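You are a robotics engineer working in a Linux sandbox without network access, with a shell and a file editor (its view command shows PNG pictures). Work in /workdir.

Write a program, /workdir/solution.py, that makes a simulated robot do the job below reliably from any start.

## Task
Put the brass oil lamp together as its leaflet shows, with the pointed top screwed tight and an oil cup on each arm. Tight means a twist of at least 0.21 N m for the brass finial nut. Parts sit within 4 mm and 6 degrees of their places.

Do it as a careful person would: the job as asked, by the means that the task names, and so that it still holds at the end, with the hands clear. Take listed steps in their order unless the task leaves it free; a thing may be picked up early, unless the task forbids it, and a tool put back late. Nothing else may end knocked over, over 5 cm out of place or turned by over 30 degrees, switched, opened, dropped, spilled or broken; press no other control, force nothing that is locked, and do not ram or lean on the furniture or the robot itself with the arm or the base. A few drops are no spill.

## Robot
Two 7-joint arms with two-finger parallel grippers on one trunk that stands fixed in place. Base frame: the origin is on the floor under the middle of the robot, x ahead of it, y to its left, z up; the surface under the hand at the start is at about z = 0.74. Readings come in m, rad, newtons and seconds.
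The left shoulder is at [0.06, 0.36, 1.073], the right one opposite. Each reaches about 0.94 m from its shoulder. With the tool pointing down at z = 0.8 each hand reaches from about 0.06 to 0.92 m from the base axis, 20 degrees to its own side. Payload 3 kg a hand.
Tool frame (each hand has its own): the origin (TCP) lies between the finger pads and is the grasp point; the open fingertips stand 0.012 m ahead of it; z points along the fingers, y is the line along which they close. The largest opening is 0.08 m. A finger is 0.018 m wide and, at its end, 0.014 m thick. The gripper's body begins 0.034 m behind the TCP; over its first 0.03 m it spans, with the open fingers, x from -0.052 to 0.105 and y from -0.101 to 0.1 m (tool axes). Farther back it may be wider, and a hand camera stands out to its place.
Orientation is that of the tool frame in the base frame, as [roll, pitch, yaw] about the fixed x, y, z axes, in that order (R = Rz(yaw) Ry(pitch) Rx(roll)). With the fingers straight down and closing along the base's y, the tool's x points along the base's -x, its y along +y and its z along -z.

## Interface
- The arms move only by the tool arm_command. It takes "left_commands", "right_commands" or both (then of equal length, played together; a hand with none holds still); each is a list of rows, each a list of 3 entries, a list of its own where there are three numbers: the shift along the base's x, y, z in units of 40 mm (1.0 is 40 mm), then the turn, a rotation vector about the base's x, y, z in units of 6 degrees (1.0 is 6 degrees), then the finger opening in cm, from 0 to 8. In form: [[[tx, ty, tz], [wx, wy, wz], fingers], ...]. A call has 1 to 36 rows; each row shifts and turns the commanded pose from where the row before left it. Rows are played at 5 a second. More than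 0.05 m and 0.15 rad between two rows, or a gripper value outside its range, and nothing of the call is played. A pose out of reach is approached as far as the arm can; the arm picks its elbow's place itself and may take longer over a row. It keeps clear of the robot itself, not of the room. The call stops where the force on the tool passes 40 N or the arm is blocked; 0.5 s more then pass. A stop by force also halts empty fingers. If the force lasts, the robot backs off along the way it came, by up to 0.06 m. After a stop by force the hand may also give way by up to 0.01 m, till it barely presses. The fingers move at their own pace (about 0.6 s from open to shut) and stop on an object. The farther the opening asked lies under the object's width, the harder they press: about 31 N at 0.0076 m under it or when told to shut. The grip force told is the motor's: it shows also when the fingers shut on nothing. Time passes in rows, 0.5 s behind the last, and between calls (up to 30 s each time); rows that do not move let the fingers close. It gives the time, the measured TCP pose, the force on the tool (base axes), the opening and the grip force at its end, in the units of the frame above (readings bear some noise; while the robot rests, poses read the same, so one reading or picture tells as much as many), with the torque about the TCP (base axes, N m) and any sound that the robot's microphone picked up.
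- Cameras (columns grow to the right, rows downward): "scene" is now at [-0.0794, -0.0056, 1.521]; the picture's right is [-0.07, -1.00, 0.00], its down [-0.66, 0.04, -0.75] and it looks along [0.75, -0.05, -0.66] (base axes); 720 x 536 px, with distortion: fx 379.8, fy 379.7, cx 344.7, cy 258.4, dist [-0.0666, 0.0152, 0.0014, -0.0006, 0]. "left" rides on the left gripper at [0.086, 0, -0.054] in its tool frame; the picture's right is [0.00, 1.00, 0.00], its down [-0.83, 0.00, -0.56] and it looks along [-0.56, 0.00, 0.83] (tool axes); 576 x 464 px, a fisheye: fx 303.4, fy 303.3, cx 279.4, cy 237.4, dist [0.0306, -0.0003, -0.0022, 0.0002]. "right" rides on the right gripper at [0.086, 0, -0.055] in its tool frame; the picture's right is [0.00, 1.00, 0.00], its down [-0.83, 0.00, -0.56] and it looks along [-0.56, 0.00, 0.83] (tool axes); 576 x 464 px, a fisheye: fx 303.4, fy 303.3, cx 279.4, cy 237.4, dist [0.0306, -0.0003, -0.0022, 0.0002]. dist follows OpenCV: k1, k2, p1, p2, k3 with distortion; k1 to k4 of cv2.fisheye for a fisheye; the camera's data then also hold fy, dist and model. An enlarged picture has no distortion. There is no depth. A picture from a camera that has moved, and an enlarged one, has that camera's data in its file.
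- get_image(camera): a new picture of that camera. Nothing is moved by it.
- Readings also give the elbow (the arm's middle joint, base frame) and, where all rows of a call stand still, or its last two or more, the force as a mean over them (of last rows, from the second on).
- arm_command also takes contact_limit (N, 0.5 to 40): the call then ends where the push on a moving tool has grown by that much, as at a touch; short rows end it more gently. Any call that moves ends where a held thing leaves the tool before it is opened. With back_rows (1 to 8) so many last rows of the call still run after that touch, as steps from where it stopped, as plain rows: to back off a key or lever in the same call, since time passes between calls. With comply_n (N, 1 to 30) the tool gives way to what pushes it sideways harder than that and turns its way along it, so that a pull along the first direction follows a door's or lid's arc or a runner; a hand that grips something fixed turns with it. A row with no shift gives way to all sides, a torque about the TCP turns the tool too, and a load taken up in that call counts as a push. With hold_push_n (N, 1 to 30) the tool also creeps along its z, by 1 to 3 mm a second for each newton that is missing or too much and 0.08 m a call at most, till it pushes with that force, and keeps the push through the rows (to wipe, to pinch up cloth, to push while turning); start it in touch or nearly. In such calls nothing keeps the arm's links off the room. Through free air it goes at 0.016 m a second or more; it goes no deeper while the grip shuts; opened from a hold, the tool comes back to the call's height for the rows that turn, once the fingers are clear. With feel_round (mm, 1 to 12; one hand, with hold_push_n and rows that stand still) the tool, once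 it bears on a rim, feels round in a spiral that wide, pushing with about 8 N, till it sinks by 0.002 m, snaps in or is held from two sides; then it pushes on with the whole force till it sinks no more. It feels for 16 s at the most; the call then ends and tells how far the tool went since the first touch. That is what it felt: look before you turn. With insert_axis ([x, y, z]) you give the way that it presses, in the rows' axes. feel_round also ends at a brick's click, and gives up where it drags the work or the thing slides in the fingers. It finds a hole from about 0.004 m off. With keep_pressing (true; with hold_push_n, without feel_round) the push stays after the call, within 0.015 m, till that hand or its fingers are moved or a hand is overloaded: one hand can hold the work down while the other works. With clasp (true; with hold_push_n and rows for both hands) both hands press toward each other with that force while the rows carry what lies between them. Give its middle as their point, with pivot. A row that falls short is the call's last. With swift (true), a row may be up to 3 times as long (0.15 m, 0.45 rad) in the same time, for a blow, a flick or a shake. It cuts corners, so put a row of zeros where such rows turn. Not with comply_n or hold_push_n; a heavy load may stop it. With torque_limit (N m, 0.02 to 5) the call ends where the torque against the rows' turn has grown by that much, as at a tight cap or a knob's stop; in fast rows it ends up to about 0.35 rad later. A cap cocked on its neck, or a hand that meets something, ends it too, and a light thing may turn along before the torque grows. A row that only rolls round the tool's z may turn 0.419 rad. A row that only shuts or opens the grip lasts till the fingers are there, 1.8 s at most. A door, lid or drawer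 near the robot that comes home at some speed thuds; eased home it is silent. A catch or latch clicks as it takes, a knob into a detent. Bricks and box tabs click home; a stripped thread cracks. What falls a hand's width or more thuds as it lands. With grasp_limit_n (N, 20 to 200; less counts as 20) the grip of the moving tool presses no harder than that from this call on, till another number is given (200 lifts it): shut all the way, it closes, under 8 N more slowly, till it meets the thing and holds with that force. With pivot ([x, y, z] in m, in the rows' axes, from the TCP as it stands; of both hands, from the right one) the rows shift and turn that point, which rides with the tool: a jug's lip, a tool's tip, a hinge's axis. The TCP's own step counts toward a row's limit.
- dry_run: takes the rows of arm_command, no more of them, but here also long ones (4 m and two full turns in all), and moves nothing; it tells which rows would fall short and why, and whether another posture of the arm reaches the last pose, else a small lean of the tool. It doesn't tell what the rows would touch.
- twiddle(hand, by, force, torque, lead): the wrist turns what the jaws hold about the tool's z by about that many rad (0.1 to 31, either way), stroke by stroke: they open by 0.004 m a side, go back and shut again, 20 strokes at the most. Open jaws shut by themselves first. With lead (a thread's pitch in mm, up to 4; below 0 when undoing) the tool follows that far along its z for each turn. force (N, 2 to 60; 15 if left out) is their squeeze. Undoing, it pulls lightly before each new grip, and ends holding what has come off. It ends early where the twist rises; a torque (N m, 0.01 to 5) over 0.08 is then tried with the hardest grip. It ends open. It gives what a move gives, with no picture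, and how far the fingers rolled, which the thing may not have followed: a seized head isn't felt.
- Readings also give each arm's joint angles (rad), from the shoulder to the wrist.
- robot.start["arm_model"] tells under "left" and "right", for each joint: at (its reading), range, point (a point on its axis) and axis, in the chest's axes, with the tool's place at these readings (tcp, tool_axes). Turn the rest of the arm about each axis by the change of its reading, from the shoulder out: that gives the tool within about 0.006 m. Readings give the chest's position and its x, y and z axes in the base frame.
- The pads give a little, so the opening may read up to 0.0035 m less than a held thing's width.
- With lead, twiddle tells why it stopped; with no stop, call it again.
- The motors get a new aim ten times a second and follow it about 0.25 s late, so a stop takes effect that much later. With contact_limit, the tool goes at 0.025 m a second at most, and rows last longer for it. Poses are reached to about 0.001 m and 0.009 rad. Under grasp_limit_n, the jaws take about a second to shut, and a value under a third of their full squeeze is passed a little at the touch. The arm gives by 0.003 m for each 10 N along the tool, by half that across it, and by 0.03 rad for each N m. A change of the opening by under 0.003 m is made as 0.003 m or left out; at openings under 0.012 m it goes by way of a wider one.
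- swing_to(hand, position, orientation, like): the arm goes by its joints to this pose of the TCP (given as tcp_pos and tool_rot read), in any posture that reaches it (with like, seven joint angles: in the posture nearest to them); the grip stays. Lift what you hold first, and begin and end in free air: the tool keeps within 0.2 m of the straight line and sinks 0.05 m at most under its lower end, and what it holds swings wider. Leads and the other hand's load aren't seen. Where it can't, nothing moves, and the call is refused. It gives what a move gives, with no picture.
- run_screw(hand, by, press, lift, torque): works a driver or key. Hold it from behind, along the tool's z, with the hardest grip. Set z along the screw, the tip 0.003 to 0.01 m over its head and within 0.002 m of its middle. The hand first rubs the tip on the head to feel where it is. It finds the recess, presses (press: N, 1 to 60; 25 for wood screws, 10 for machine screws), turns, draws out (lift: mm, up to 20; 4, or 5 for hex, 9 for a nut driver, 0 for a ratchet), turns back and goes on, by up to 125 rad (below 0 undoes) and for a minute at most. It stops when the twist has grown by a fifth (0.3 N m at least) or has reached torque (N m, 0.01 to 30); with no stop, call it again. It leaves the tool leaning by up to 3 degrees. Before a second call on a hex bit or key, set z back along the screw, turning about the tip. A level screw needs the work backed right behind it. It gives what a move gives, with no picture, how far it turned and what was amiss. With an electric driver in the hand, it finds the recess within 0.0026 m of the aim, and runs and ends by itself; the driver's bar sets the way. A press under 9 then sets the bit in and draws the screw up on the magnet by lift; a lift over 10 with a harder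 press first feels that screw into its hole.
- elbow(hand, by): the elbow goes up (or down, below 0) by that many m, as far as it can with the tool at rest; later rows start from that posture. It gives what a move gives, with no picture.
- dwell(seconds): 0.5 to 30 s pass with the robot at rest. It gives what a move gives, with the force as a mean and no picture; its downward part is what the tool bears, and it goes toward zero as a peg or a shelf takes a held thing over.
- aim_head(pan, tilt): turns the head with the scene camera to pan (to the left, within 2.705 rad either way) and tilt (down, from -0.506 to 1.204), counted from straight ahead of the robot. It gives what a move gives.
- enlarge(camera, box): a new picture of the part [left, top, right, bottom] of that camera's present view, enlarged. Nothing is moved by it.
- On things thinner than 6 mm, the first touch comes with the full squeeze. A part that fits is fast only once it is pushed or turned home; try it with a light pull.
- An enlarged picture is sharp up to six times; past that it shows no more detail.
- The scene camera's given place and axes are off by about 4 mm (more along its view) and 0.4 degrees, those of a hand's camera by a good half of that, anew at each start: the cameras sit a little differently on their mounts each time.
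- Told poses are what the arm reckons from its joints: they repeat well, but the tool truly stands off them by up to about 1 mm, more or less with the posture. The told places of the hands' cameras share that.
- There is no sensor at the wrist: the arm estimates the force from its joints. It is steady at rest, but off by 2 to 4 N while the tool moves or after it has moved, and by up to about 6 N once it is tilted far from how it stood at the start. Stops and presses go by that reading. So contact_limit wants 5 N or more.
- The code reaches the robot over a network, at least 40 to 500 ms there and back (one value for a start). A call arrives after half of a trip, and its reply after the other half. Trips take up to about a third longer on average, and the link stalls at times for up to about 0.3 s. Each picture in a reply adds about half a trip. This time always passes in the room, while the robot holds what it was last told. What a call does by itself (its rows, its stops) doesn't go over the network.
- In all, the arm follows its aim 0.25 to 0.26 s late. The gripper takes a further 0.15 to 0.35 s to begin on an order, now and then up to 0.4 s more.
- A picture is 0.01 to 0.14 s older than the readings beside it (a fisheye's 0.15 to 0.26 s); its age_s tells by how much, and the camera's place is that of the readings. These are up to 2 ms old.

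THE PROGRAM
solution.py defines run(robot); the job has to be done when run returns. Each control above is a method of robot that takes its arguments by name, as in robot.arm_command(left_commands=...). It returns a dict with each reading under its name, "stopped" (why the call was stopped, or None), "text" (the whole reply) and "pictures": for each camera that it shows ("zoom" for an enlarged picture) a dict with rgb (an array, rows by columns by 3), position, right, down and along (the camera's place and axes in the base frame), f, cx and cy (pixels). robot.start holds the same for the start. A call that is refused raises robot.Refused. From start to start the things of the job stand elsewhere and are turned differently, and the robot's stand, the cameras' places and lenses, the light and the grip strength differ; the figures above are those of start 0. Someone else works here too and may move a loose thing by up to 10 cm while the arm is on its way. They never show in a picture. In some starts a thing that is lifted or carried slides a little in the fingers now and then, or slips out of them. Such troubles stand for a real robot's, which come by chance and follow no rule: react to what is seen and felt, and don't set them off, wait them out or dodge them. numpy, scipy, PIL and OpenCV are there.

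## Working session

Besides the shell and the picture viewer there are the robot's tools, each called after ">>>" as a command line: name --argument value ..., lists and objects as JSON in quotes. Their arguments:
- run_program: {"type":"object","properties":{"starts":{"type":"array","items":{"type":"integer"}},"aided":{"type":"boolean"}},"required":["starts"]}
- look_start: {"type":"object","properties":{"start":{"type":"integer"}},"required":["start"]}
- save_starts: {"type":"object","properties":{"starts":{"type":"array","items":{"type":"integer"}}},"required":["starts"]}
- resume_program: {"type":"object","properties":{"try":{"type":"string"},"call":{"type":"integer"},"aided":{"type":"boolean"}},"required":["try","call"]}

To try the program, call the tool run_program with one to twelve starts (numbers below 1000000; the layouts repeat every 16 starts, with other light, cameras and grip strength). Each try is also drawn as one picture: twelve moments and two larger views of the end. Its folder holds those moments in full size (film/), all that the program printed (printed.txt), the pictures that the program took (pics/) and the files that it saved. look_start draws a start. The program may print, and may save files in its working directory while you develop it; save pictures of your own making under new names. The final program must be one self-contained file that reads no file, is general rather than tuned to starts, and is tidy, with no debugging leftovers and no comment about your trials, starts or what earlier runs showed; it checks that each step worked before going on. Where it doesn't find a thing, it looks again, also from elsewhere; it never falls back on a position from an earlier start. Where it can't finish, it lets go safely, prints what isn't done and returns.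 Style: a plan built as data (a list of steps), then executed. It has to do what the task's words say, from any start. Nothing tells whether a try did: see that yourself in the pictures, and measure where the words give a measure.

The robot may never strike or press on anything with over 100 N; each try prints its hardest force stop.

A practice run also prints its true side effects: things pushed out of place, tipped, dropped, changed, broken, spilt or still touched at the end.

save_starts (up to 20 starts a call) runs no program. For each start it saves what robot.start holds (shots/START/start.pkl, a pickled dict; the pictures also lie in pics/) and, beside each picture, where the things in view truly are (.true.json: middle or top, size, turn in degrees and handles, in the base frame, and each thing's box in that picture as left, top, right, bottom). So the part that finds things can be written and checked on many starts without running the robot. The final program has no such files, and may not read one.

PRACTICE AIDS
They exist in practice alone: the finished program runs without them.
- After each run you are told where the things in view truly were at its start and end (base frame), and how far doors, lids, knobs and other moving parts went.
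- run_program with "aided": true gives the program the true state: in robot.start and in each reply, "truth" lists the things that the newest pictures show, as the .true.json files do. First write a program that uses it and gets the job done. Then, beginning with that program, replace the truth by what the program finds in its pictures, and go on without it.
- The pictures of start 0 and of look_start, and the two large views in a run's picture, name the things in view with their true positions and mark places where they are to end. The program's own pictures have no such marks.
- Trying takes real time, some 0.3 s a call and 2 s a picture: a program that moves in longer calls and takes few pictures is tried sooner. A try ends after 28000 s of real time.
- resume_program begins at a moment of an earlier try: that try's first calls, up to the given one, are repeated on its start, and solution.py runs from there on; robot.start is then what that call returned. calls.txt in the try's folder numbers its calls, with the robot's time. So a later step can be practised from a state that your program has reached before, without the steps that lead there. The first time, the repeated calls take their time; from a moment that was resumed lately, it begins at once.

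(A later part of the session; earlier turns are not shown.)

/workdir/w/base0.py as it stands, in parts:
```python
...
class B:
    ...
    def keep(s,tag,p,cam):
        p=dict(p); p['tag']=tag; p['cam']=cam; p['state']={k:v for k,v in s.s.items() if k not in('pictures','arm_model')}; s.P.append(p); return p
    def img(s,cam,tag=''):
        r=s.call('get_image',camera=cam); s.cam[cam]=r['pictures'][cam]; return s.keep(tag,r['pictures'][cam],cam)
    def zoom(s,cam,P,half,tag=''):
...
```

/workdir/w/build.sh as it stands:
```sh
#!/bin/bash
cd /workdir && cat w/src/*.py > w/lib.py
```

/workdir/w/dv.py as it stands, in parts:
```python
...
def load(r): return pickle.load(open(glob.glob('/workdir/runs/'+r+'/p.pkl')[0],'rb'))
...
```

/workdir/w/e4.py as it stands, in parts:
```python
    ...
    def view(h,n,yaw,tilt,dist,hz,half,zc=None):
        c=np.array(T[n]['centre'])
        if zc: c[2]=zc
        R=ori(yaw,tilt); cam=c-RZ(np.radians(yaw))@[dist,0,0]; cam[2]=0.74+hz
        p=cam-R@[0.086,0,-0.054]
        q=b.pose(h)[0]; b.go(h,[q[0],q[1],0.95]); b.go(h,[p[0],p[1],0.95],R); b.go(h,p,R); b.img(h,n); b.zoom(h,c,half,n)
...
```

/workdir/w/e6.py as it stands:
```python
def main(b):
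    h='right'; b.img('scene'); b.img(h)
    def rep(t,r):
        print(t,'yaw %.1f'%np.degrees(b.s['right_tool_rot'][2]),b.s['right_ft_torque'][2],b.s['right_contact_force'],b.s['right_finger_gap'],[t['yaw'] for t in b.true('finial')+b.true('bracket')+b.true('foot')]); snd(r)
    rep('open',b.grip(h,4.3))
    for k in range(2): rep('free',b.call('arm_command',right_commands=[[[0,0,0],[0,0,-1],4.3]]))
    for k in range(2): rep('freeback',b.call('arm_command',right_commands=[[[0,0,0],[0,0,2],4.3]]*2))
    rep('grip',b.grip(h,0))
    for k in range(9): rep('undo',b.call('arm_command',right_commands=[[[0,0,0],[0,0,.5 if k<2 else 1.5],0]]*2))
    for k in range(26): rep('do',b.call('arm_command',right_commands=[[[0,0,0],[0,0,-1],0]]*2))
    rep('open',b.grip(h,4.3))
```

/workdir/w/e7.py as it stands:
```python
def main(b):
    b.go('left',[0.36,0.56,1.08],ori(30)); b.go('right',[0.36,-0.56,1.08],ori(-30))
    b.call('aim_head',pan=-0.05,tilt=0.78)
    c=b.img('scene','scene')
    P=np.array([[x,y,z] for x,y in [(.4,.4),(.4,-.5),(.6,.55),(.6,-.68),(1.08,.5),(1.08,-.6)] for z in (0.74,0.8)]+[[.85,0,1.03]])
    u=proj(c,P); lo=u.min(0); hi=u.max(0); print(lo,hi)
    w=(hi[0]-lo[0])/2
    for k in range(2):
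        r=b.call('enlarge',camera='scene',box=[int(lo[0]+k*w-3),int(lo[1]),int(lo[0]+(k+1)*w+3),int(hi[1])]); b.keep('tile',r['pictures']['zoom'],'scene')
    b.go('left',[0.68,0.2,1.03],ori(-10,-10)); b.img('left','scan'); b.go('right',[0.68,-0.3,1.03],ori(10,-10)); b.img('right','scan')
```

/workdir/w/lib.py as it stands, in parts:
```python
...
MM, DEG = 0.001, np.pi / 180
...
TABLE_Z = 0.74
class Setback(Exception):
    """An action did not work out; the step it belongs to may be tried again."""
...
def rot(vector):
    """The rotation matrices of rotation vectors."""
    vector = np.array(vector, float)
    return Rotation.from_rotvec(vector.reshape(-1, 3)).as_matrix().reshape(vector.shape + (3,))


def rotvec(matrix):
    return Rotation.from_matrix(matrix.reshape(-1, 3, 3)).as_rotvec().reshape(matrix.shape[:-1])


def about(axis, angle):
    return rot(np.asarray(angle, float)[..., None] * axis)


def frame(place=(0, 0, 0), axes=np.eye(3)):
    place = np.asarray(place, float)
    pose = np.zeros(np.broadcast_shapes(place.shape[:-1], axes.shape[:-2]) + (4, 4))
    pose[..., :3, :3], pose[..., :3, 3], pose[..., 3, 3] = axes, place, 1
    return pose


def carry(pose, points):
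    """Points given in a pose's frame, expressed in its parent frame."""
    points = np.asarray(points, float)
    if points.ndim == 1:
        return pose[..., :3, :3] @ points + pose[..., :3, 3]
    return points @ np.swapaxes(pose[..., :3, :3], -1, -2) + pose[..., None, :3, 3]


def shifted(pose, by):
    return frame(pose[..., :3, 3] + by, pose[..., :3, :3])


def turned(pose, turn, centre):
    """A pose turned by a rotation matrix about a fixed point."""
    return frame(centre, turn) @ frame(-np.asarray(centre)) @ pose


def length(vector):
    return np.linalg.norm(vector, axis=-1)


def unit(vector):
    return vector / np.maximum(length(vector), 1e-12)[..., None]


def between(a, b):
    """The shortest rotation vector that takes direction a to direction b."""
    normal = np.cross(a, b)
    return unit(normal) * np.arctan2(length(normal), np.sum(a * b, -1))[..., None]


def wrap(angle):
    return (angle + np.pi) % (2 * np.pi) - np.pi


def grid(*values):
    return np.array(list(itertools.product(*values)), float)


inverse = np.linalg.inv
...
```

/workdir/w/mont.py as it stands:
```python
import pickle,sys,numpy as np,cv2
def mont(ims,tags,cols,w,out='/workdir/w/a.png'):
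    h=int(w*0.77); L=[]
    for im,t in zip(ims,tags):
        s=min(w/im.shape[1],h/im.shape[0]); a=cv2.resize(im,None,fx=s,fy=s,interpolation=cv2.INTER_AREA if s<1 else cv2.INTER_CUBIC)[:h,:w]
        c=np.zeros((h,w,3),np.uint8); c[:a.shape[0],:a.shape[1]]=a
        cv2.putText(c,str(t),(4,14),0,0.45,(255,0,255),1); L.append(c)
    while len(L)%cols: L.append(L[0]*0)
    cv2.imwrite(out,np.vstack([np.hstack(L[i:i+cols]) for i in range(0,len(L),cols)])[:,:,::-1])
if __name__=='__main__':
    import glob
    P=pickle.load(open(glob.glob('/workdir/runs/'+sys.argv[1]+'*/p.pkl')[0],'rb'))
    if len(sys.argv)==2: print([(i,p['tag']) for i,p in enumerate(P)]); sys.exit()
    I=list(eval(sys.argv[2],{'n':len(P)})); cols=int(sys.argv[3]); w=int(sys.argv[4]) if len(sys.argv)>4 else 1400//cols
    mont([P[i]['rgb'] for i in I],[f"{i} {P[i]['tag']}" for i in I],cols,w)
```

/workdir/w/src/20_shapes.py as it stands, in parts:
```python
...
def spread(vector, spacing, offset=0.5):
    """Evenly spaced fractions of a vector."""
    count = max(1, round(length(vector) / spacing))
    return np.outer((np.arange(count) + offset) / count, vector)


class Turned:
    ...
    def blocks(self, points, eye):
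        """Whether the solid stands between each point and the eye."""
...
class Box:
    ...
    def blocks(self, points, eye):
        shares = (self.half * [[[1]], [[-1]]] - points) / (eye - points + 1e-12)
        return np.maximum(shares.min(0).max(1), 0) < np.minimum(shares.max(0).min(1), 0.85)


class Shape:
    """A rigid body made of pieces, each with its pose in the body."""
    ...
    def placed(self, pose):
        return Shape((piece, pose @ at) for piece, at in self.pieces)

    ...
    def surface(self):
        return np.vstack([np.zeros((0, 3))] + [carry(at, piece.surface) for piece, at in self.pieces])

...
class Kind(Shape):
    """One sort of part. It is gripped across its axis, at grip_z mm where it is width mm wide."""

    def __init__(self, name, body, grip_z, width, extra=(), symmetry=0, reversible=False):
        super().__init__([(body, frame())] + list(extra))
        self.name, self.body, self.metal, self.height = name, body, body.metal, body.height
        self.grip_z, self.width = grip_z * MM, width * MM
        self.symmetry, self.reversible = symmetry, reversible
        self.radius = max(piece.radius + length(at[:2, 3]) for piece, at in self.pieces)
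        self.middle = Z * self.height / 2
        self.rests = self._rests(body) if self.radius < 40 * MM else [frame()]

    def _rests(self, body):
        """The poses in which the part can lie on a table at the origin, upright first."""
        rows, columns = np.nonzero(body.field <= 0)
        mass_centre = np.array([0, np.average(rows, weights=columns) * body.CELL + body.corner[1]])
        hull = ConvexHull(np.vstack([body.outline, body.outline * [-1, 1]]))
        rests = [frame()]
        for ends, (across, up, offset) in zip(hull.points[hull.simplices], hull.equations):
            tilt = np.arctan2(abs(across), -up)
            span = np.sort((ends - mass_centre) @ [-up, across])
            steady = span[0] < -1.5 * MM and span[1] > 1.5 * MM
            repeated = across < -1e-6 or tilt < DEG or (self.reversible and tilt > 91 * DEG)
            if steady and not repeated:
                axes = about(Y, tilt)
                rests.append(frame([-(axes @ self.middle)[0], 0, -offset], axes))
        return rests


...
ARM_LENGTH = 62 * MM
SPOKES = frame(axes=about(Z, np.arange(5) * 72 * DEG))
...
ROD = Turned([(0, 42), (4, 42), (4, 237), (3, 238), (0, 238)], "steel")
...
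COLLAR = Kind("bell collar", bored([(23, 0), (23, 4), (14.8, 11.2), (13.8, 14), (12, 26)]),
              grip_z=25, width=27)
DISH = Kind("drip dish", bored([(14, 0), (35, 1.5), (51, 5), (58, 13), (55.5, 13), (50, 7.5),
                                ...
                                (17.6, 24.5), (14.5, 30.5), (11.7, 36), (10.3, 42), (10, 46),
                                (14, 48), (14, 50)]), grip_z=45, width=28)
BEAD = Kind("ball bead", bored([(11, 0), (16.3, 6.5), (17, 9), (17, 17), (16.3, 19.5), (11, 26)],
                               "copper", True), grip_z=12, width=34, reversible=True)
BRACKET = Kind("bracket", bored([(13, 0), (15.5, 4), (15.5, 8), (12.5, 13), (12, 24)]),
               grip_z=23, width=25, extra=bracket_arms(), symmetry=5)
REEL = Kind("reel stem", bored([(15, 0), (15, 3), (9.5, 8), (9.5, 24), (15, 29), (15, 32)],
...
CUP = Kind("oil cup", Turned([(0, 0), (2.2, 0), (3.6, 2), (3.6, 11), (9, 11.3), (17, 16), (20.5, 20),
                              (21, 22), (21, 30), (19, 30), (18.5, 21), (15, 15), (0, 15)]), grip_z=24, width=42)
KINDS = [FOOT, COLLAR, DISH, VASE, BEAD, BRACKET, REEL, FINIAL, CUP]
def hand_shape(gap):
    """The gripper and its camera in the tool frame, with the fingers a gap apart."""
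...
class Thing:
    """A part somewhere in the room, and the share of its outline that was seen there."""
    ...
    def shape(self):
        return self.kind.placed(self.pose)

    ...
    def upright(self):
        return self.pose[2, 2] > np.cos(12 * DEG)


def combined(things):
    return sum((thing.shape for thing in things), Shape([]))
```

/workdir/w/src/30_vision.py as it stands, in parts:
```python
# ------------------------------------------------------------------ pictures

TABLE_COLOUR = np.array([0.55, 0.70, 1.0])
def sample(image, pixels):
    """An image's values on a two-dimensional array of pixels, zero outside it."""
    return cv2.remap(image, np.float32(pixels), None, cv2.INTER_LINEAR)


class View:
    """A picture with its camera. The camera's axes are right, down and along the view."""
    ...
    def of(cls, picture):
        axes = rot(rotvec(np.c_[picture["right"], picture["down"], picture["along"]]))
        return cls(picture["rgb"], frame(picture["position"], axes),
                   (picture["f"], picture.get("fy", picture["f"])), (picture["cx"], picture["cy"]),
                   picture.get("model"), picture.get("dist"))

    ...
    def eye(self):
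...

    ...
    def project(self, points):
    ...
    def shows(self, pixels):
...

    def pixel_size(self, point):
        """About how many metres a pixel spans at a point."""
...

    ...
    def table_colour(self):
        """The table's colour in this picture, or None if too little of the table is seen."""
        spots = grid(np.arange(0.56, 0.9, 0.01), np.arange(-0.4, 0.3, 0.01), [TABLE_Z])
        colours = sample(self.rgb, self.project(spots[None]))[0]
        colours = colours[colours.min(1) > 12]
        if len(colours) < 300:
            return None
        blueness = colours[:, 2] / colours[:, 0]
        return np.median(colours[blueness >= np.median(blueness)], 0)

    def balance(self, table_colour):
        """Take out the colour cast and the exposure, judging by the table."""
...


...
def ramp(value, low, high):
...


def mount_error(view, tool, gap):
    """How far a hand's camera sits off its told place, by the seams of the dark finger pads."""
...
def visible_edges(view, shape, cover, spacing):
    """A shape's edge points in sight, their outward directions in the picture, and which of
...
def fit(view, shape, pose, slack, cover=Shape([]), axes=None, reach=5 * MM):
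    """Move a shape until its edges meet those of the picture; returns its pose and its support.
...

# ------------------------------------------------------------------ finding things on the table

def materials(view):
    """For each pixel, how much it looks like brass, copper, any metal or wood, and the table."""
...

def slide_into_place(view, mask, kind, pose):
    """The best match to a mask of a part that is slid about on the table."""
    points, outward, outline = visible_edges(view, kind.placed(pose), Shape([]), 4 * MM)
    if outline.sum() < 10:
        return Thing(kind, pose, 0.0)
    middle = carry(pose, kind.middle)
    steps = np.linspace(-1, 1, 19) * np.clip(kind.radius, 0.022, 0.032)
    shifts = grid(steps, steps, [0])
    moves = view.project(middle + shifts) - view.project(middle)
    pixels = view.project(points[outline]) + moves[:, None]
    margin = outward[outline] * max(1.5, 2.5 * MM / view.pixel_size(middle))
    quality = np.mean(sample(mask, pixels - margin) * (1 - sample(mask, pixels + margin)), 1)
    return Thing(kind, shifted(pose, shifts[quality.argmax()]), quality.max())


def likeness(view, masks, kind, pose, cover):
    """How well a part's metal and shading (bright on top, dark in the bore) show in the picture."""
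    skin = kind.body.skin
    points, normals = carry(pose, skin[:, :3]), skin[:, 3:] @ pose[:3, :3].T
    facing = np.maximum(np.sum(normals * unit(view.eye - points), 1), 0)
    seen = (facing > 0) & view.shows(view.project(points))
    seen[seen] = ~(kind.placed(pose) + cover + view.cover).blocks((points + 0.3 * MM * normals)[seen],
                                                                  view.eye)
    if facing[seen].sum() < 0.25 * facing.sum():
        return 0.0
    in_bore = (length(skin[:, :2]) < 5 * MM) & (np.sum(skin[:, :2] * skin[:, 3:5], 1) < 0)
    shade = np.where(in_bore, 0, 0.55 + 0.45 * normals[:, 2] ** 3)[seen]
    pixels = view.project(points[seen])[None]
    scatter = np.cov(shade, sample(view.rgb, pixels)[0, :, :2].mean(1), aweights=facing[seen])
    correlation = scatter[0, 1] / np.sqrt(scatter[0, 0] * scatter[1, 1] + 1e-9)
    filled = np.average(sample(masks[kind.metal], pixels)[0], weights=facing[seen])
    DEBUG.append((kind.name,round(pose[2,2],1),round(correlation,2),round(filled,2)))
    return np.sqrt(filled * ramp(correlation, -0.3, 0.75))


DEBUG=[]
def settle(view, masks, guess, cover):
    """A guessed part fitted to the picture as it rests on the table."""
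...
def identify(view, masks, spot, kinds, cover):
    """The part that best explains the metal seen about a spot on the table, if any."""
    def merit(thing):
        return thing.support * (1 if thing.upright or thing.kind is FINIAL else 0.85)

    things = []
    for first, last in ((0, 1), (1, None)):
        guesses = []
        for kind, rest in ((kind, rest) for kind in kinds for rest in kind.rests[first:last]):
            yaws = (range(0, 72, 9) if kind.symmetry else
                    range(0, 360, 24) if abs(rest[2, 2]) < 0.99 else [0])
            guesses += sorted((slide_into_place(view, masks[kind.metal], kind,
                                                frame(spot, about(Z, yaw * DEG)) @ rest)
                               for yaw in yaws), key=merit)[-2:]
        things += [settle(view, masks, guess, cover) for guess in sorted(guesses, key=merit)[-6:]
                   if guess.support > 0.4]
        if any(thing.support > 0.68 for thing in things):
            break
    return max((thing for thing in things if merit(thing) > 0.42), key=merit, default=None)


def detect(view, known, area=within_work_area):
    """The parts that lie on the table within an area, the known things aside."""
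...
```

```bash
cd /workdir && python3 - <<'E'
s=open('w/src/30_vision.py').read()
s=s.replace("    DEBUG.append((kind.name,round(pose[2,2],1),round(correlation,2),round(filled,2)))\n","").replace("DEBUG=[]\n","")
a=s.index('def slide_into_place'); b=s.index('def likeness')
s=s[:a]+'''def slide_into_place(view, mask, shape, pose, radius):
    """The pose and quality of the best match to a mask of a shape slid about on the table."""
    points, outward, outline = visible_edges(view, shape.placed(pose), Shape([]), 4 * MM)
    if outline.sum() < 10:
        return pose, 0.0
    steps = np.arange(-radius, radius, 3 * MM)
    shifts = grid(steps, steps, [0])
    pixels = view.project(points[outline] + shifts[:, None])
    margin = outward[outline] * max(1.5, 2.5 * MM / view.pixel_size(pose[:3, 3]))
    quality = np.mean(sample(mask, pixels - margin) * (1 - sample(mask, pixels + margin)), 1)
    return shifted(pose, shifts[quality.argmax()]), quality.max()


'''+s[b:]
s=s.replace('''            guesses += sorted((slide_into_place(view, masks[kind.metal], kind,
                                                frame(spot, about(Z, yaw * DEG)) @ rest)
                               for yaw in yaws), key=merit)[-2:]
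''','''            matches = [slide_into_place(view, masks[kind.metal], kind, pose, 0.016 + kind.radius / 4)
                       for pose in frame(spot, about(Z, np.array(yaws) * DEG)) @ rest]
            guesses += sorted((Thing(kind, *match) for match in matches), key=merit)[-2:]
''')
s=s.replace('''# ------------------------------------------------------------------ finding things''','''def rod_bearing(view, tip, cover):
    """Across the line of sight, the level direction and the coordinate at which the rod stands."""
    across = unit(np.cross(Z, tip - view.eye))
    axis = tip - spread(Z * 0.09, 2 * MM, 2)
    axis = axis[view.shows(view.project(axis)) & ~(cover + view.cover).blocks(axis, view.eye)]
    if len(axis) < 8:
        return np.zeros(2), 0.0
    offsets = np.arange(-110, 111) * 0.1 * MM
    colours = sample(view.rgb, view.project(axis[:, None] + offsets[:, None] * across))
    change = length(colours[:, 8:] - colours[:, :-8]) / (colours.mean((1, 2))[:, None] + 0.1)
    edge, width = np.sqrt(change).mean(0), round(2 * ROD.radius / (0.1 * MM))
    best = np.argmax(edge[width:] * edge[:-width])
    return across[:2], across @ tip + offsets[best + 4 + width // 2]


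# ------------------------------------------------------------------ finding things''')
open('w/src/30_vision.py','w').write(s)
s=open('w/src/20_shapes.py').read()
s=s.replace('''    """One sort of part. It is gripped across its axis, at grip_z mm where it is width mm wide."""

    def __init__(self, name, body, grip_z, width, extra=(), symmetry=0, reversible=False):''','''    """One sort of part. Upright, it is gripped at grip_z mm, where it is width mm wide; on a
    taper the pads bear lower down, at bearing_z mm."""

    def __init__(self, name, body, grip_z, width, bearing_z=None, extra=(), symmetry=0,
                 reversible=False):''')
s=s.replace("self.grip_z, self.width = grip_z * MM, width * MM\n","""self.grip_z, self.width, self.bearing_z = grip_z * MM, width * MM, (bearing_z or grip_z) * MM
        widest = body.outline[body.outline[:, 0] == body.radius, 1].mean()
        self.waist_z = np.clip(widest, 13 * MM, self.height - 6 * MM)
""").replace("self.waist_z","self.lying_grip_z")
s=s.replace("grip_z=25, width=27)","grip_z=25, width=27, bearing_z=14)").replace("grip_z=45, width=28","grip_z=46, width=28").replace("grip_z=12, width=34","grip_z=15, width=34").replace("grip_z=23, width=25","grip_z=22, width=25")
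open('w/src/20_shapes.py','w').write(s)
E
cat > w/src/40_arm.py <<'E'

# ------------------------------------------------------------------ stances and the arm's model
#
# A stance is (x, y, z, yaw, tilt): the point midway between the pads, with the fingers closing
# along a level line. Tilted, they point toward yaw and the camera hangs under the hand.

PAD = Z * 3 * MM


def stances_at(point, yaw, tilt):
    point = np.asarray(point, float)
    return np.stack(np.broadcast_arrays(point[..., 0], point[..., 1], point[..., 2], yaw, tilt), -1)


def tool_at(stance):
    axes = about(Z, stance[..., 3]) @ about(Y, -stance[..., 4]) @ np.diag([-1, 1, -1])
    return frame(stance[..., :3] - axes @ PAD, axes)


def moved(stance, by):
    return stances_at(stance[..., :3] + by, stance[..., 3], stance[..., 4])


def at_height(stance, z):
    return moved(stance, np.asarray(z - stance[..., 2])[..., None] * Z)


def backed_off(stance, distance=0.065):
    return moved(stance, -distance * tool_at(stance)[..., :3, 2])


def bringing(tool_point, target, yaw, tilt):
    """The stances that bring a point of the tool frame to a target."""
    stance = stances_at(target, yaw, tilt)
    return moved(stance, tool_at(stance)[..., :3, :3] @ (PAD - tool_point))


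def upright_tilt(held):
    """The tilt at which a part with this pose in the tool frame stands upright."""
    return np.arctan2(-held[..., 0, 2], -held[..., 2, 2])


def subdivide(path, pace, descent):
    """A path's stances in steps of at most pace, and of at most descent downward."""
    steps = [path[:1]]
    for start, leg in zip(path, np.diff(path, axis=0)):
        count = np.ceil(max(length(leg[:3]) / pace, -leg[2] / descent, length(leg[3:]) / (3.3 * pace)))
        steps.append(start + np.outer(np.arange(1, count + 1) / max(count, 1), leg))
    return np.vstack(steps)


class Arm:
    """The kinematics of one arm, in the base frame."""

    LINK_RADII = np.array([0.05, 0.05, 0.05, 0.06, 0.055, 0.06, 0.06, 0.07, 0.08])

    def __init__(self, model, chest):
        self.home, self.limits = np.array(model["at"]), np.array(model["range"])
        self.points, self.axes = carry(chest, model["point"]), model["axis"] @ chest[:3, :3].T
        self.tool = chest @ frame(model["tcp"], rot(rotvec(np.transpose(model["tool_axes"]))))
        self.shoulder, elbow, wrist = self.points[[1, 3, 5]]
        self.span = length(elbow - self.shoulder) + length(wrist - elbow)
        self.stretched = self.home[3] - length(between(elbow - self.shoulder, wrist - elbow))
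        self.inward = -np.sign(self.shoulder[1])
        self.mid_yaw = (np.arctan2(-self.tool[0, 1], self.tool[1, 1]) - self.bearing(self.tool[:3, 3])
                        + self.axes[6, 2] * (self.limits[6].mean() - self.home[6]))

    def bearing(self, point):
        return np.arctan2(point[..., 1] - self.shoulder[1], point[..., 0] - self.shoulder[0])

    def distance(self, point):
        return length(point[..., :2] - self.shoulder[:2])

    def unwound(self, stance):
        """The same stance, with its yaw counted as the wrist has to turn for it."""
        middle = self.bearing(stance) + self.mid_yaw
        return stances_at(stance, middle + wrap(stance[..., 3] - middle), stance[..., 4])

    def stance_of(self, tool):
        return self.unwound(stances_at(carry(tool, PAD), np.arctan2(-tool[0, 1], tool[1, 1]),
                                       np.arctan2(-tool[2, 0], -tool[2, 2])))

    def forward(self, joints):
        """The tool's poses, and the points and axes of the joints, for rows of joint angles."""
        pose, points, axes = frame(np.zeros((len(joints), 3))), [], []
        for point, axis, angle in zip(self.points, self.axes, (joints - self.home).T):
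            points.append(carry(pose, point))
            axes.append(pose[:, :3, :3] @ axis)
            turn = about(axis, angle)
            pose = pose @ frame(point - turn @ point, turn)
        return pose @ self.tool, np.stack(points, 1), np.stack(axes, 1)

    def solve(self, stances):
        """Joint angles with the elbow up for each stance, and whether they reach it."""
        start, stances = self.stance_of(self.tool), self.unwound(stances)
        joints = np.tile(self.home, (len(stances), 1))
        for turn in range(1, 29):
            if turn <= 12:
                goal = tool_at(start + (stances - start) * turn / 12)
            tool, points, axes = self.forward(joints)
            error = np.c_[goal[:, :3, 3] - tool[:, :3, 3],
                          0.15 * np.cross(tool[:, :3, :3], goal[:, :3, :3], axis=1).sum(2)]
            slopes = np.dstack([np.cross(axes, tool[:, None, :3, 3] - points), 0.3 * axes])
            wish = -joints * [0, 0, 0.4, 0, 0, 0, 0] * (turn < 20)
            rest = error - np.einsum("njk,nj->nk", slopes, wish)
            step = wish + (slopes @ np.linalg.solve(slopes.swapaxes(1, 2) @ slopes + 3e-4 * np.eye(6),
                                                    rest[..., None]))[..., 0]
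            step /= np.maximum(1, np.abs(step).max(1, keepdims=True) / 0.4)
            joints = np.clip(joints + step, *self.limits.T)
            joints[:, 3] = np.maximum(joints[:, 3], self.stretched + 0.08)
        return joints, length(error) < 0.7 * MM

    def posture(self, stances):
        """How strained the arm is at each stance (infinite out of reach), and its links' spheres."""
        joints, reached = self.solve(stances)
        tool, points, axes = self.forward(joints)
        elbow, wrist = points[:, 3], points[:, 5]
        leeway = np.abs(joints[..., None] - self.limits).min(2)
        strain = (2 * np.sum(ramp(leeway, 0.4, 0) ** 2, 1) + ramp(np.abs(joints[:, 4]), 0.3, 1.5)
                  + 3 * ramp(length(wrist - self.shoulder), self.span - 0.04, self.span) ** 2
                  + 0.3 * (joints[:, 6] - self.limits[6].mean() / 2) ** 2)
        spheres = ([carry(tool, Z * z) for z in (-0.14, -0.2, -0.26)]
                   + [wrist, wrist + 0.075 * self.inward * axes[:, 5]]
                   + [wrist + (elbow - wrist) * share for share in (0.2, 0.45, 0.7, 1)])
        return np.where(reached & (leeway.min(1) > 0.04), strain, np.inf), np.stack(spheres, 1)

    def assess(self, stances, obstacles, gap, load=Shape([])):
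        """For stances in any array shape: the strain, and the room left round arm, hand and load."""
        flat, hand = stances.reshape(-1, 5), hand_shape(gap)
        strain, spheres = self.posture(flat)
        tools, carried = tool_at(flat), load.surface
        room = np.minimum(obstacles.query(spheres)[0], spheres[..., 2] - TABLE_Z) - self.LINK_RADII
        room = np.minimum(room.min(1) - 0.01, 0.04)
        for index in np.flatnonzero(np.isfinite(strain) & (room > 0)):
            near = obstacles.data[obstacles.query_ball_point(carry(tools[index], Z * -0.06), 0.15)]
            room[index] = hand.distance(carry(inverse(tools[index]), near)).min(initial=room[index])
            beside_load = obstacles.query(carry(tools[index], carried), distance_upper_bound=0.04)[0]
            room[index] = beside_load.min(initial=room[index])
        heights = carry(tools, hand.surface)[..., 2] - TABLE_Z
        needed = np.where(hand.surface[:, 2] > -0.03, 1.5 * MM, 5 * MM)
        strain[np.any(heights < needed, 1)] = np.inf
        return strain.reshape(stances.shape[:-1]), room.reshape(stances.shape[:-1])

    def cost(self, stances, obstacles, gap, load=Shape([])):
        """How awkward each stance is; infinite where it is out of reach or too tight."""
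        strain, room = self.assess(np.asarray(stances), obstacles, gap, load)
        return np.where(room > 5 * MM, strain + 6 * ramp(room, 0.03, 0) ** 2, np.inf)

E
w/build.sh
cat > w/t.py <<'E'
from dv import *
import time
np.set_printoptions(suppress=True,linewidth=200)
s=pickle.load(open('shots/0/start.pkl','rb'))
chest=frame(s['chest position'],np.transpose(s['chest axes']))
A={h:Arm(s['arm_model'][h],chest) for h in ('left','right')}
print([(a.stretched,a.mid_yaw/DEG,a.span) for a in A.values()])
for p in load('007_start0')[::3]:
    h='left'; st=A[h].stance_of(tool(p['state'],h)); j,ok=A[h].solve(st[None]); print(st.round(2),ok,j[0].round(2),np.round(p['state'][h+'_joint angles'],2))
a=A['right']
for t in (0,20,30,35,45,-45):
    d=np.arange(.7,.92,.002); st=stances_at(np.c_[.06+d,0*d-.36,0*d+.757],0 if t>=0 else np.pi,t*DEG); print(t,d[np.isfinite(a.posture(st)[0])].max(initial=0),end='; ')
for d in (.74,.77,.80,.83):
    c=np.array([.06+d*np.cos(.45),-.36+d*np.sin(.45),.74]); z=0; T=[]
    for k in KINDS[:-1]: T.append(Thing(k,frame(c+Z*z))); z+=k.height
    out=[]; t0=time.time()
    for ang in range(-180,180,20):
        T[5].pose[:3,:3]=about(Z,.45+ang*DEG)
        cups=[Thing(CUP,T[5].pose@S@frame([ARM_LENGTH,0,.001])) for S in SPOKES]
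        ob=cKDTree(combined(T[:5]+T[6:]+cups[1:]).surface)
        g=grid(np.arange(0,360,15),[0,10,20,30,40])*DEG
        st=stances_at(carry(cups[0].pose,Z*.024),g[:,0],g[:,1])
        c_=a.cost([st,moved(st,Z*.022)],ob,.054).max(0); i=c_.argmin(); out.append(f'{ang}:{c_[i]:.1f}({wrap(g[i,0]-.45)/DEG:.0f},{g[i,1]/DEG:.0f})')
    print('\n',d,round(time.time()-t0,1),*out)
E
OMP_NUM_THREADS=1 python3 w/t.py
```

```text
[(np.float64(0.46698816438499624), np.float64(-42.968373302952955), np.float64(0.7193993412927864)), (np.float64(0.4668023943015913), np.float64(45.42480213336906), np.float64(0.7193919634033927))]
[ 0.7   0.07  0.82 -0.43  0.21] [ True] [ 0.4   0.71  0.03  1.76 -0.04  0.46  0.02] [ 0.28  0.72  0.15  1.75 -0.21  0.47  0.13]
[ 0.76 -0.04  0.95 -0.52  0.95] [ True] [ 0.57  0.77 -0.15  1.66 -0.44 -0.26  0.48] [ 0.56  0.77 -0.1   1.67 -0.29 -0.26  0.32]
[ 0.77 -0.05  1.02 -0.52  0.42] [ True] [ 0.5   0.7   0.02  1.31 -0.02  0.72  0.01] [ 0.32  0.72  0.28  1.31 -0.26  0.73  0.13]
[ 0.59  0.19  0.85 -0.32  0.2 ] [ True] [ 0.3   0.35  0.02  2.33 -0.02  0.26  0.02] [ 0.04  0.36  0.24  2.32 -0.28  0.27  0.2 ]
[ 0.77 -0.04  0.95 -0.52  0.94] [ True] [ 0.56  0.78 -0.14  1.63 -0.45 -0.24  0.49] [ 0.58  0.78 -0.18  1.61 -0.58 -0.24  0.63]
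[ 0.85  0.31  1.01 -0.07  0.21] [ True] [ 0.07  0.74 -0.    1.18  0.    1.02  0.  ] [-0.19  0.78  0.4   1.17 -0.32  1.04  0.14]
[ 0.77 -0.04  0.9  -0.52  0.94] [ True] [ 0.59  0.89 -0.18  1.59 -0.4  -0.3   0.47] [ 0.65  0.92 -0.32  1.52 -0.71 -0.31  0.85]
[0.5  0.35 1.05 0.   0.  ] [ True] [ 0.03 -0.3  -0.01  2.45 -0.    0.99  0.03] [-0.55 -0.35  0.54  2.45  0.21  1.   -0.14]
0 0.798; 20 0.8560000000000001; 30 0.8760000000000001; 35 0.8840000000000001; 45 0.8900000000000001; -45 0.8900000000000001; 
 0.74 3.7 -180:1.9(4,20) -160:1.5(19,20) -140:2.2(34,20) -120:2.3(64,20) -100:2.1(79,20) -80:2.8(94,20) -60:3.3(-26,0) -40:4.3(-11,0) -20:5.5(4,0) 0:inf(-26,0) 20:5.4(-11,0) 40:4.4(64,0) 60:3.3(34,0) 80:3.1(49,0) 100:3.3(64,0) 120:2.9(-56,20) 140:2.3(-41,20) 160:2.4(-11,20)

 0.77 3.1 -180:1.9(4,20) -160:1.5(19,20) -140:2.1(34,20) -120:2.3(64,20) -100:2.1(79,20) -80:3.3(64,10) -60:4.7(64,20) -40:inf(-26,0) -20:inf(-26,0) 0:inf(-26,0) 20:inf(-26,0) 40:inf(-26,0) 60:5.1(-56,20) 80:3.8(49,0) 100:3.3(64,0) 120:2.9(-56,20) 140:2.3(-41,20) 160:2.4(-11,20)

 0.8 2.5 -180:1.9(4,20) -160:1.5(19,20) -140:2.1(34,20) -120:2.2(64,20) -100:3.0(49,20) -80:4.1(64,30) -60:inf(-26,0) -40:inf(-26,0) -20:inf(-26,0) 0:inf(-26,0) 20:inf(-26,0) 40:inf(-26,0) 60:7.1(-56,20) 80:4.6(-41,20) 100:3.6(-41,10) 120:2.8(-56,20) 140:2.2(-41,20) 160:2.4(-26,20)

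 0.83 2.0 -180:1.9(4,20) -160:1.5(19,20) -140:2.1(34,20) -120:2.5(49,20) -100:3.1(49,30) -80:4.3(34,30) -60:inf(-26,0) -40:inf(-26,0) -20:inf(-26,0) 0:inf(-26,0) 20:inf(-26,0) 40:inf(-26,0) 60:inf(-26,0) 80:6.3(-41,20) 100:3.9(-41,20) 120:2.8(-56,20) 140:2.1(-41,20) 160:2.4(-26,20)
```

```bash
cd /workdir && sed -i 's/self\.tool\b/self.home_tool/g' w/src/40_arm.py && python3 - <<'E'
s=open('w/src/30_vision.py').read()
s=s.replace('''        return np.zeros(2), 0.0
    offsets''','''        return None
    offsets''').replace('''    return across[:2], across @ tip + offsets[best + 4 + width // 2]''','''    if np.sqrt(edge[best] * edge[best + width]) < 1.3 * np.median(edge):
        return None
    return across[:2], across @ tip + offsets[best + 4 + width // 2]''')
s=s.replace('''    """Across the line of sight, the level direction and the coordinate at which the rod stands."""''','''    """The level direction across the line of sight and the rod's coordinate along it, if seen."""''')
open('w/src/30_vision.py','w').write(s)
E
cat > w/src/50_hand.py <<'E'

# ------------------------------------------------------------------ the robot

BRISK, GENTLE, FEELING, CREEPING = 0.036, 0.012, 0.0045, 0.0025     # metres a row


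class Link:
    """The robot's controls and its latest readings."""

    def __init__(self, robot):
        self.robot, self.readings = robot, dict(robot.start)

    def __call__(self, control, **arguments):
        try:
            reply = getattr(self.robot, control)(**arguments)
        except self.robot.Refused as refusal:
            raise Setback(f"{control} was refused: {refusal}") from refusal
        self.readings.update(reply)
        return reply


class Camera:
    """One of the robot's cameras; its colour cast is learnt from the table."""

    def __init__(self, link, name):
        self.link, self.name = link, name
        self.colour = View.of(link.robot.start["pictures"][name]).table_colour()

    def develop(self, picture):
        view = View.of(picture)
        if self.colour is None:
            self.colour = view.table_colour()
        return view.balance(90 * TABLE_COLOUR if self.colour is None else self.colour)

    def look(self):
        return self.develop(self.link("get_image", camera=self.name)["pictures"][self.name])


class Head(Camera):
    def __init__(self, link):
        super().__init__(link, "scene")
        self.offset = np.zeros(3)       # what makes it agree with the hands' cameras

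    def develop(self, picture):
        view = super().develop(picture)
        view.camera = shifted(view.camera, self.offset)
        return view

    def overview(self):
        self.link("aim_head", pan=-0.05, tilt=0.78)
        return self.look()

    def close_up(self, overview, points):
        pixels = np.clip(overview.project(points), 0, overview.size - 1)
        box = [int(bound) for bound in (*pixels.min(0), *pixels.max(0))]
        return self.develop(self.link("enlarge", camera=self.name, box=box)["pictures"]["zoom"])


class Hand(Arm, Camera):
    """An arm with its gripper and camera."""

    def __init__(self, link, side):
        start = link.robot.start
        Arm.__init__(self, start["arm_model"][side],
                     frame(start["chest position"], rot(rotvec(np.transpose(start["chest axes"])))))
        Camera.__init__(self, link, side)
        self.opening = 0.08
        self.held = None                # the part in the fingers, posed in the tool frame
        self.mount = mount_error(View.of(start["pictures"][side]), self.tool, self.gap)
        self.first_view = self.develop(start["pictures"][side])
        self.berth = np.array([0.36, -0.56 * self.inward, 1.08, -30 * DEG * self.inward, 0])

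    def reading(self, name):
        return np.asarray(self.link.readings[f"{self.name}_{name}"])

    @property
    def tool(self):
        return frame(self.reading("tcp_pos"),
                     Rotation.from_euler("xyz", self.reading("tool_rot")).as_matrix())

    @property
    def stance(self):
        return self.stance_of(self.tool)

    @property
    def gap(self):
        return float(self.reading("finger_gap"))

    @property
    def load(self):
        return self.held.shape if self.held else Shape([])

    def develop(self, picture):
        view = super().develop(picture)
        view.camera = shifted(view.camera, self.tool[:3, :3] @ self.mount)
        view.cover = hand_shape(self.gap).placed(self.tool)
        return view

    def play(self, shifts, turns, **options):
        """Send rows to the arm; returns why it stopped, or None."""
        rows = [[(shift / 0.04).tolist(), (turn / (6 * DEG)).tolist(), float(100 * self.opening)]
                for shift, turn in zip(shifts, turns)]
        stopped = None
        while rows and not stopped:
            stopped = self.link("arm_command", **{f"{self.name}_commands": rows[:36]},
                                **options)["stopped"]
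            rows = rows[36:]
            if self.held and (self.gap < 3 * MM or "left the tool" in (stopped or "")):
                lost, self.held = self.held, None
                raise Setback(f"the {lost.kind.name} slipped out of the fingers")
        return stopped

    def rest(self, rows=3):
        self.play(np.zeros((rows, 3)), np.zeros((rows, 3)))

    def shut(self):
        self.opening = 0.0
        self.rest()

    def open(self, opening):
        self.held, self.opening = None, min(opening, 0.08)
        self.rest(2)

    def move(self, *stances, pace=GENTLE, slop=5 * MM, **limits):
        """Go through stances in straight lines; returns whether one of the limits ended the move."""
        path = subdivide(self.unwound(np.array([self.stance, *stances])), pace, min(pace, GENTLE))
        if len(path) > 2 and pace >= GENTLE:
            path = np.vstack([path[0], path[:2].T @ [0.7, 0.3], path[1:-1],
                              path[-2:].T @ [0.3, 0.7], path[-1]])
        poses = tool_at(np.vstack([path, path[-1]]))
        poses[0] = self.tool
        stopped = self.play(np.diff(poses[:, :3, 3], axis=0),
                            rotvec(poses[1:, :3, :3] @ poses[:-1, :3, :3].swapaxes(1, 2)), **limits)
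        if stopped and not limits:
            raise Setback(f"the {self.name} arm was stopped: {stopped}")
        if not stopped and length(self.stance[:3] - path[-1, :3]) > slop:
            raise Setback(f"the {self.name} hand fell short of its place")
        return bool(stopped)

    def feel(self, *stances, force=10, pace=FEELING):
        """Move slowly; returns whether the move ended at a touch."""
        return self.move(*stances, pace=pace, slop=8 * MM, contact_limit=force)

    def routes(self, goal, clear_z):
        """Ways to a stance: straight, or by two stances that are raised and drawn in."""
        start, goal = self.stance, self.unwound(goal)
        ways = [np.array([start, goal])]
        for top, draw_in in grid([max(start[2], goal[2]), clear_z, clear_z + 0.06], [0, 0.06, 0.16]):
            for first_z, early, late, last_z in ((top, 0, 0, top), (start[2], 0, 0.4, top),
                                                 (top, 0.4, 0, goal[2]), (start[2], 0, 0, top)):
                vias = np.array([at_height(start + early * (goal - start), max(first_z, start[2])),
                                 at_height(goal + late * (start - goal), max(last_z, goal[2]))])
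                vias = moved(vias, draw_in * unit((self.shoulder - vias[:, :3]) * [1, 1, 0]))
                ways.append(np.vstack([start, vias, goal]))
        return ways

    def travel(self, goal, room):
        """Go to a stance by a short way that keeps clear of everything."""
        obstacles, clear_z = room.obstacles(), room.top + (0.085 if self.held else 0.06)

        def effort(way):
            steps = subdivide(way, 0.02, 0.02)
            by_the_lamp = room.near_lamp(steps) & (steps[:, 2] < clear_z - 0.02)
            return length(np.diff(way[:, :3], axis=0)).sum() + 0.015 * by_the_lamp.sum()

        best, best_room = None, -0.012
        for way in sorted(self.routes(goal, clear_z), key=effort):
            steps = subdivide(way, 0.02, 0.02)
            strain, space = self.assess(steps, obstacles, max(self.gap, self.opening), self.load)
            along = np.arange(len(steps)) * 4 * MM
            wanted = np.minimum(0.025, np.minimum(space[0] + along, space[-1] + along[::-1]))
            if np.isfinite(strain[2:-1]).all() and np.min(space - wanted) > best_room:
                best, best_room = way, np.min(space - wanted)
                if best_room > -4 * MM:
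                    break
        if best is None:
            raise Setback(f"the {self.name} hand has no free way")
        self.move(*best[1:], pace=BRISK)

    def see_load(self, view):
        """Measure how the held part sits in the fingers."""
        kind, pose, tool = self.held.kind, self.tool @ self.held.pose, self.tool
        grip, axis = carry(tool, PAD), pose[:3, 2]
        forward = unit(np.cross(tool[:3, 1], axis))
        axes = frame(grip, np.c_[forward, np.cross(axis, forward), axis])
        best = Thing(kind, pose, 0.0)
        for lean, slide, spin in grid([0, -16, 16], [0, 7, 14, -5],
                                      [0, -12, 12, -24, 24] if kind.symmetry else [0]):
            turn = about(tool[:3, 1], lean * DEG) @ about(axis, spin * DEG)
            guess = shifted(turned(pose, turn, grip), slide * MM * tool[:3, 2])
            seen = Thing(kind, *fit(view, kind, guess, (4, 1, 4, 2.5, 8, 10 * (kind.symmetry > 0)),
                                    axes=axes))
            best = max(best, seen, key=lambda thing: thing.support)
            if best.support > 0.6:
                break
        if best.support < 0.3:
            raise Setback(f"the {kind.name} is not in the fingers as it should be")
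        self.held = Thing(kind, inverse(tool) @ best.pose, best.support)

E
cat > w/src/60_room.py <<'E'

# ------------------------------------------------------------------ what is known of the room

STACK = [FOOT, COLLAR, DISH, VASE, BEAD, BRACKET, REEL, FINIAL]
SEATS = {kind: frame(Z * sum(below.height for below in STACK[:level]))
         for level, kind in enumerate(STACK)}
SOCKETS = SEATS[BRACKET] @ SPOKES @ frame([ARM_LENGTH, 0, MM])
THREAD_LENGTH = 7 * MM      # how far above its seat the finial rests before it is screwed


class Lamp:
    """The lamp as far as it is built. Its pose turns with the bracket."""

    def __init__(self, pose):
        self.pose, self.stack, self.cups, self.tight = pose, [FOOT], set(), False
        self.finial_rise = THREAD_LENGTH

    @property
    def place(self):
        return self.pose[:3, 3]

    @property
    def tip(self):
        return self.place + Z * ROD.height

    def part(self, kind):
        return Thing(kind, shifted(self.pose @ SEATS[kind], Z * self.finial_rise * (kind is FINIAL)))

    def cup(self, socket):
        return Thing(CUP, self.pose @ SOCKETS[socket])

    @property
    def things(self):
        return [self.part(kind) for kind in self.stack] + [self.cup(socket) for socket in self.cups]

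    def sight(self, view, reach=0.13):
        """Correct the lamp's pose by a picture; returns whether the lamp was found in it."""
        shape = combined(self.things).placed(inverse(self.pose))
        armed = BRACKET in self.stack

        def fitted(pose, yaws):
            return max((fit(view, shape, pose @ frame(axes=about(Z, yaw * DEG)),
                            (5, 5, 0, 0, 0, 8 * armed)) for yaw in yaws), key=lambda match: match[1])

        pose, support = fitted(self.pose, [0])
        if support < 0.5:
            base = combined(self.things[:STACK.index(BRACKET)]).placed(inverse(self.pose))
            found, _ = slide_into_place(view, materials(view)["brass"], base, self.pose, reach)
            yaws = range(0, 360 if 0 < len(self.cups) < 5 else 72, 12) if armed else [0]
            pose, support = max((pose, support), fitted(found, yaws), key=lambda match: match[1])
        if support > 0.35:
            self.pose = pose
        return support > 0.35

    def evidence(self, view, thing):
        """How clearly a picture shows a part sitting in its place on the lamp, from 0 to 1."""
        cover = combined(other for other in self.things if length(other.middle - thing.middle) > 0.01)
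        pose, support = max((fit(view, thing.kind, thing.pose @ frame(axes=about(Z, yaw * DEG)),
                                 (3, 3, 2, 0, 0, 8 * (thing.kind.symmetry > 0)), cover, reach=4 * MM)
                             for yaw in (range(0, 72, 12) if thing.kind.symmetry else [0])),
                            key=lambda match: match[1])
        return support if abs(pose[2, 3] - thing.pose[2, 3]) < 3.5 * MM else 0.0

    def review(self, view):
        """Bring the list of fitted parts in line with a picture of the whole lamp."""
        for kind in STACK[len(self.stack):len(self.stack) + 1]:
            if self.evidence(view, self.part(kind)) > 0.5:
                self.stack.append(kind)
        if self.stack[-1] is FINIAL and not self.tight:
            if self.evidence(view, self.part(FINIAL)) < 0.3:
                self.finial_rise = THREAD_LENGTH - self.finial_rise
            if self.evidence(view, self.part(FINIAL)) < 0.3:
                self.stack, self.finial_rise = self.stack[:-1], THREAD_LENGTH
        for socket in range(len(SOCKETS) * self.tight):
            evidence = self.evidence(view, self.cup(socket))
            if evidence > 0.5:
                self.cups.add(socket)
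            elif evidence < 0.25:
                self.cups.discard(socket)


class Room:
    """The lamp, the loose parts and the furniture, as they were last seen."""

    def __init__(self):
        self.lamp, self.loose = None, []
        self.spots, self.fixed = np.zeros((0, 3)), np.zeros((0, 3))

    @property
    def built(self):
        return self.lamp.things if self.lamp else []

    @property
    def top(self):
        return combined(self.built).surface[:, 2].max(initial=TABLE_Z + ROD.height)

    def near_lamp(self, points):
        return length(points[..., :2] - (self.lamp.place[:2] if self.lamp else np.inf)) < 0.2

    def obstacles(self, without=None, lamp=True, keep=None):
        """Points on everything, less one loose part, less the lamp, or only those a test keeps."""
        things = [thing for thing in self.loose if thing is not without] + self.built * lamp
        points = np.vstack([self.fixed, combined(things).surface])
        return cKDTree(points if keep is None else points[keep(points)])

    def elbow_room(self, points, **selection):
        """How far places on the table are from the nearest obstacle or the table's edge."""
        around = grid(np.arange(0.2, 1.25, 0.0125), np.arange(-0.75, 0.75, 0.0125))
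        off_limits = around[cKDTree(self.spots[:, :2]).query(around)[0] > 0.01]
        blocked = np.vstack([off_limits, self.obstacles(**selection).data[:, :2]])
        return cKDTree(blocked).query(points[..., :2])[0]

    def update(self, view, area=within_work_area):
        """Take note of the parts that a picture shows, and forget those that are gone from it."""
        found, table = detect(view, self.built, area), materials(view)["table"]

        def outdated(old):
            return (any(length(new.middle - old.middle) < 0.028 for new in found)
                    or sample(table, view.project(old.shape.surface)[None]).mean() > 0.8)

        feet = [thing for thing in found if thing.kind is FOOT]
        if feet and not self.lamp:
            self.lamp = Lamp(max(feet, key=lambda foot: foot.support).pose)
        found = [thing for thing in found if thing.kind is not FOOT]
        self.loose = found + [old for old in self.loose if not outdated(old)]
        return found

    def misfit(self, views):
        """The shift that makes the known parts agree with nearer pictures of them."""
        shifts = [np.zeros(3)]
        for view in views:
            masks = materials(view)
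            for thing in self.loose + self.built:
                if length(thing.middle - view.eye) < 0.55:
                    guess = slide_into_place(view, masks[thing.kind.metal], thing.kind, thing.pose, 0.03)
                    seen = settle(view, masks, Thing(thing.kind, *guess), Shape([]))
                    if seen.support > 0.5:
                        shifts.append((seen.middle - thing.middle) * [1, 1, 0])
        return np.median(shifts, 0)

    def shift(self, by):
        self.spots, self.fixed = self.spots + by, self.fixed + by
        for thing in self.loose + [self.lamp] * bool(self.lamp):
            thing.pose = shifted(thing.pose, by)

E
cat w/e6.py | head -60; cat runs/011_start0/printed.txt | cut -c1-220 | head -40
```

```text
def main(b):
    h='right'; b.img('scene'); b.img(h)
    def rep(t,r):
        print(t,'yaw %.1f'%np.degrees(b.s['right_tool_rot'][2]),b.s['right_ft_torque'][2],b.s['right_contact_force'],b.s['right_finger_gap'],[t['yaw'] for t in b.true('finial')+b.true('bracket')+b.true('foot')]); snd(r)
    rep('open',b.grip(h,4.3))
    for k in range(2): rep('free',b.call('arm_command',right_commands=[[[0,0,0],[0,0,-1],4.3]]))
    for k in range(2): rep('freeback',b.call('arm_command',right_commands=[[[0,0,0],[0,0,2],4.3]]*2))
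    rep('grip',b.grip(h,0))
    for k in range(9): rep('undo',b.call('arm_command',right_commands=[[[0,0,0],[0,0,.5 if k<2 else 1.5],0]]*2))
    for k in range(26): rep('do',b.call('arm_command',right_commands=[[[0,0,0],[0,0,-1],0]]*2))
    rep('open',b.grip(h,4.3))
open yaw -156.1 0.38 [1.0, 0.0, -0.1] 0.0435 [142.0, -1.0, 180.0]
free yaw -161.9 0.44 [0.7, 0.4, -1.6] 0.0435 [142.0, -1.0, 180.0]
free yaw -168.1 0.31 [1.0, -0.4, -0.5] 0.0435 [142.0, -1.0, 180.0]
freeback yaw -143.8 0.17 [-0.4, 0.4, -0.6] 0.0435 [142.0, -1.0, 180.0]
freeback yaw -119.8 0.21 [0.1, -1.0, -0.9] 0.0435 [142.0, -1.0, 180.0]
grip yaw -120.0 0.23 [0.7, -1.1, -0.9] 0.0292 [142.0, -1.0, 180.0]
undo yaw -113.9 0.27 [0.3, 0.4, -1.0] 0.0286 [142.0, -1.0, 180.0]
undo yaw -107.7 0.23 [1.9, 0.1, -1.0] 0.0275 [142.0, -1.0, 180.0]
undo yaw -90.3 -0.09 [0.3, -0.9, -0.9] 0.0275 [157.0, -1.0, 180.0]
undo yaw -72.1 0.23 [1.7, 0.3, -0.1] 0.0275 [175.0, -1.0, 180.0]
undo yaw -53.8 0.11 [-2.7, -0.8, -3.0] 0.0275 [-166.0, -1.0, 180.0]
undo yaw -36.0 0.16 [-0.5, 0.6, -0.7] 0.0275 [-149.0, -1.0, 180.0]
undo yaw -18.0 0.05 [2.9, -1.0, -1.1] 0.0275 [-130.0, -1.0, 180.0]
undo yaw 0.0 0.2 [5.4, 2.3, -0.7] 0.0275 [-112.0, -1.0, 180.0]
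undo yaw 18.0 0.19 [3.3, 1.2, 1.1] 0.0275 [-94.0, -1.0, 180.0]
do yaw 5.8 0.23 [0.2, -0.9, 2.5] 0.0275 [-107.0, -1.0, 180.0]
do yaw -6.1 0.13 [1.3, -2.7, 0.5] 0.0275 [-119.0, -1.0, 180.0]
do yaw -18.2 0.2 [4.3, 1.6, -0.7] 0.0275 [-131.0, -1.0, 180.0]
do yaw -30.2 0.05 [1.2, 1.0, -1.5] 0.0275 [-143.0, -1.0, 180.0]
do yaw -42.0 0.26 [0.5, -1.4, -1.4] 0.0275 [-155.0, -1.0, 180.0]
do yaw -53.9 0.22 [-0.6, -0.4, -2.0] 0.0275 [-166.0, -1.0, 180.0]
do yaw -66.2 0.33 [-0.9, -3.0, -0.5] 0.0275 [-179.0, -1.0, 180.0]
do yaw -78.0 0.35 [-0.7, -0.6, -0.9] 0.0275 [169.0, -1.0, 180.0]
do yaw -89.7 0.22 [0.0, -0.6, 0.2] 0.0275 [158.0, -1.0, 180.0]
do yaw -101.6 0.43 [0.0, 0.0, -0.1] 0.0275 [146.0, -2.0, 180.0]
do yaw -113.4 0.57 [0.0, 0.5, -1.3] 0.0275 [135.0, -2.0, 180.0]
do yaw -125.1 0.57 [-0.1, -0.3, -0.6] 0.0275 [123.0, -2.0, 180.0]
do yaw -137.5 0.52 [-1.0, -1.3, 0.1] 0.0292 [123.0, -2.0, 180.0]
do yaw -149.9 0.3 [-0.6, -1.3, 0.9] 0.0296 [123.0, -2.0, 180.0]
do yaw -162.2 0.0 [0.7, -0.4, -0.9] 0.0286 [123.0, -2.0, 180.0]
do yaw -173.1 0.71 [-0.5, -0.6, -0.8] 0.0279 [123.0, -2.0, 180.0]
do yaw 174.3 0.52 [0.9, -0.5, -0.6] 0.0292 [122.0, -2.0, 180.0]
do yaw 162.0 0.26 [-0.7, -0.6, -0.7] 0.0296 [122.0, -2.0, 180.0]
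do yaw 149.8 0.11 [-0.1, -2.7, -1.7] 0.0282 [122.0, -2.0, 180.0]
do yaw 138.6 0.6 [1.5, 0.0, -1.2] 0.0282 [122.0, -2.0, 180.0]
do yaw 126.3 0.4 [0.8, -0.9, 0.2] 0.0296 [122.0, -2.0, 180.0]
do yaw 114.2 0.11 [1.3, 0.7, -1.3] 0.0292 [122.0, -2.0, 180.0]
do yaw 101.7 0.04 [2.0, 0.8, -0.2] 0.0279 [122.0, -2.0, 180.0]
do yaw 90.7 0.64 [0.7, 1.3, -1.5] 0.0275 [115.0, -9.0, 173.0]
do yaw 78.7 0.58 [0.5, -1.2, -0.5] 0.0275 [103.0, -20.0, 162.0]
```

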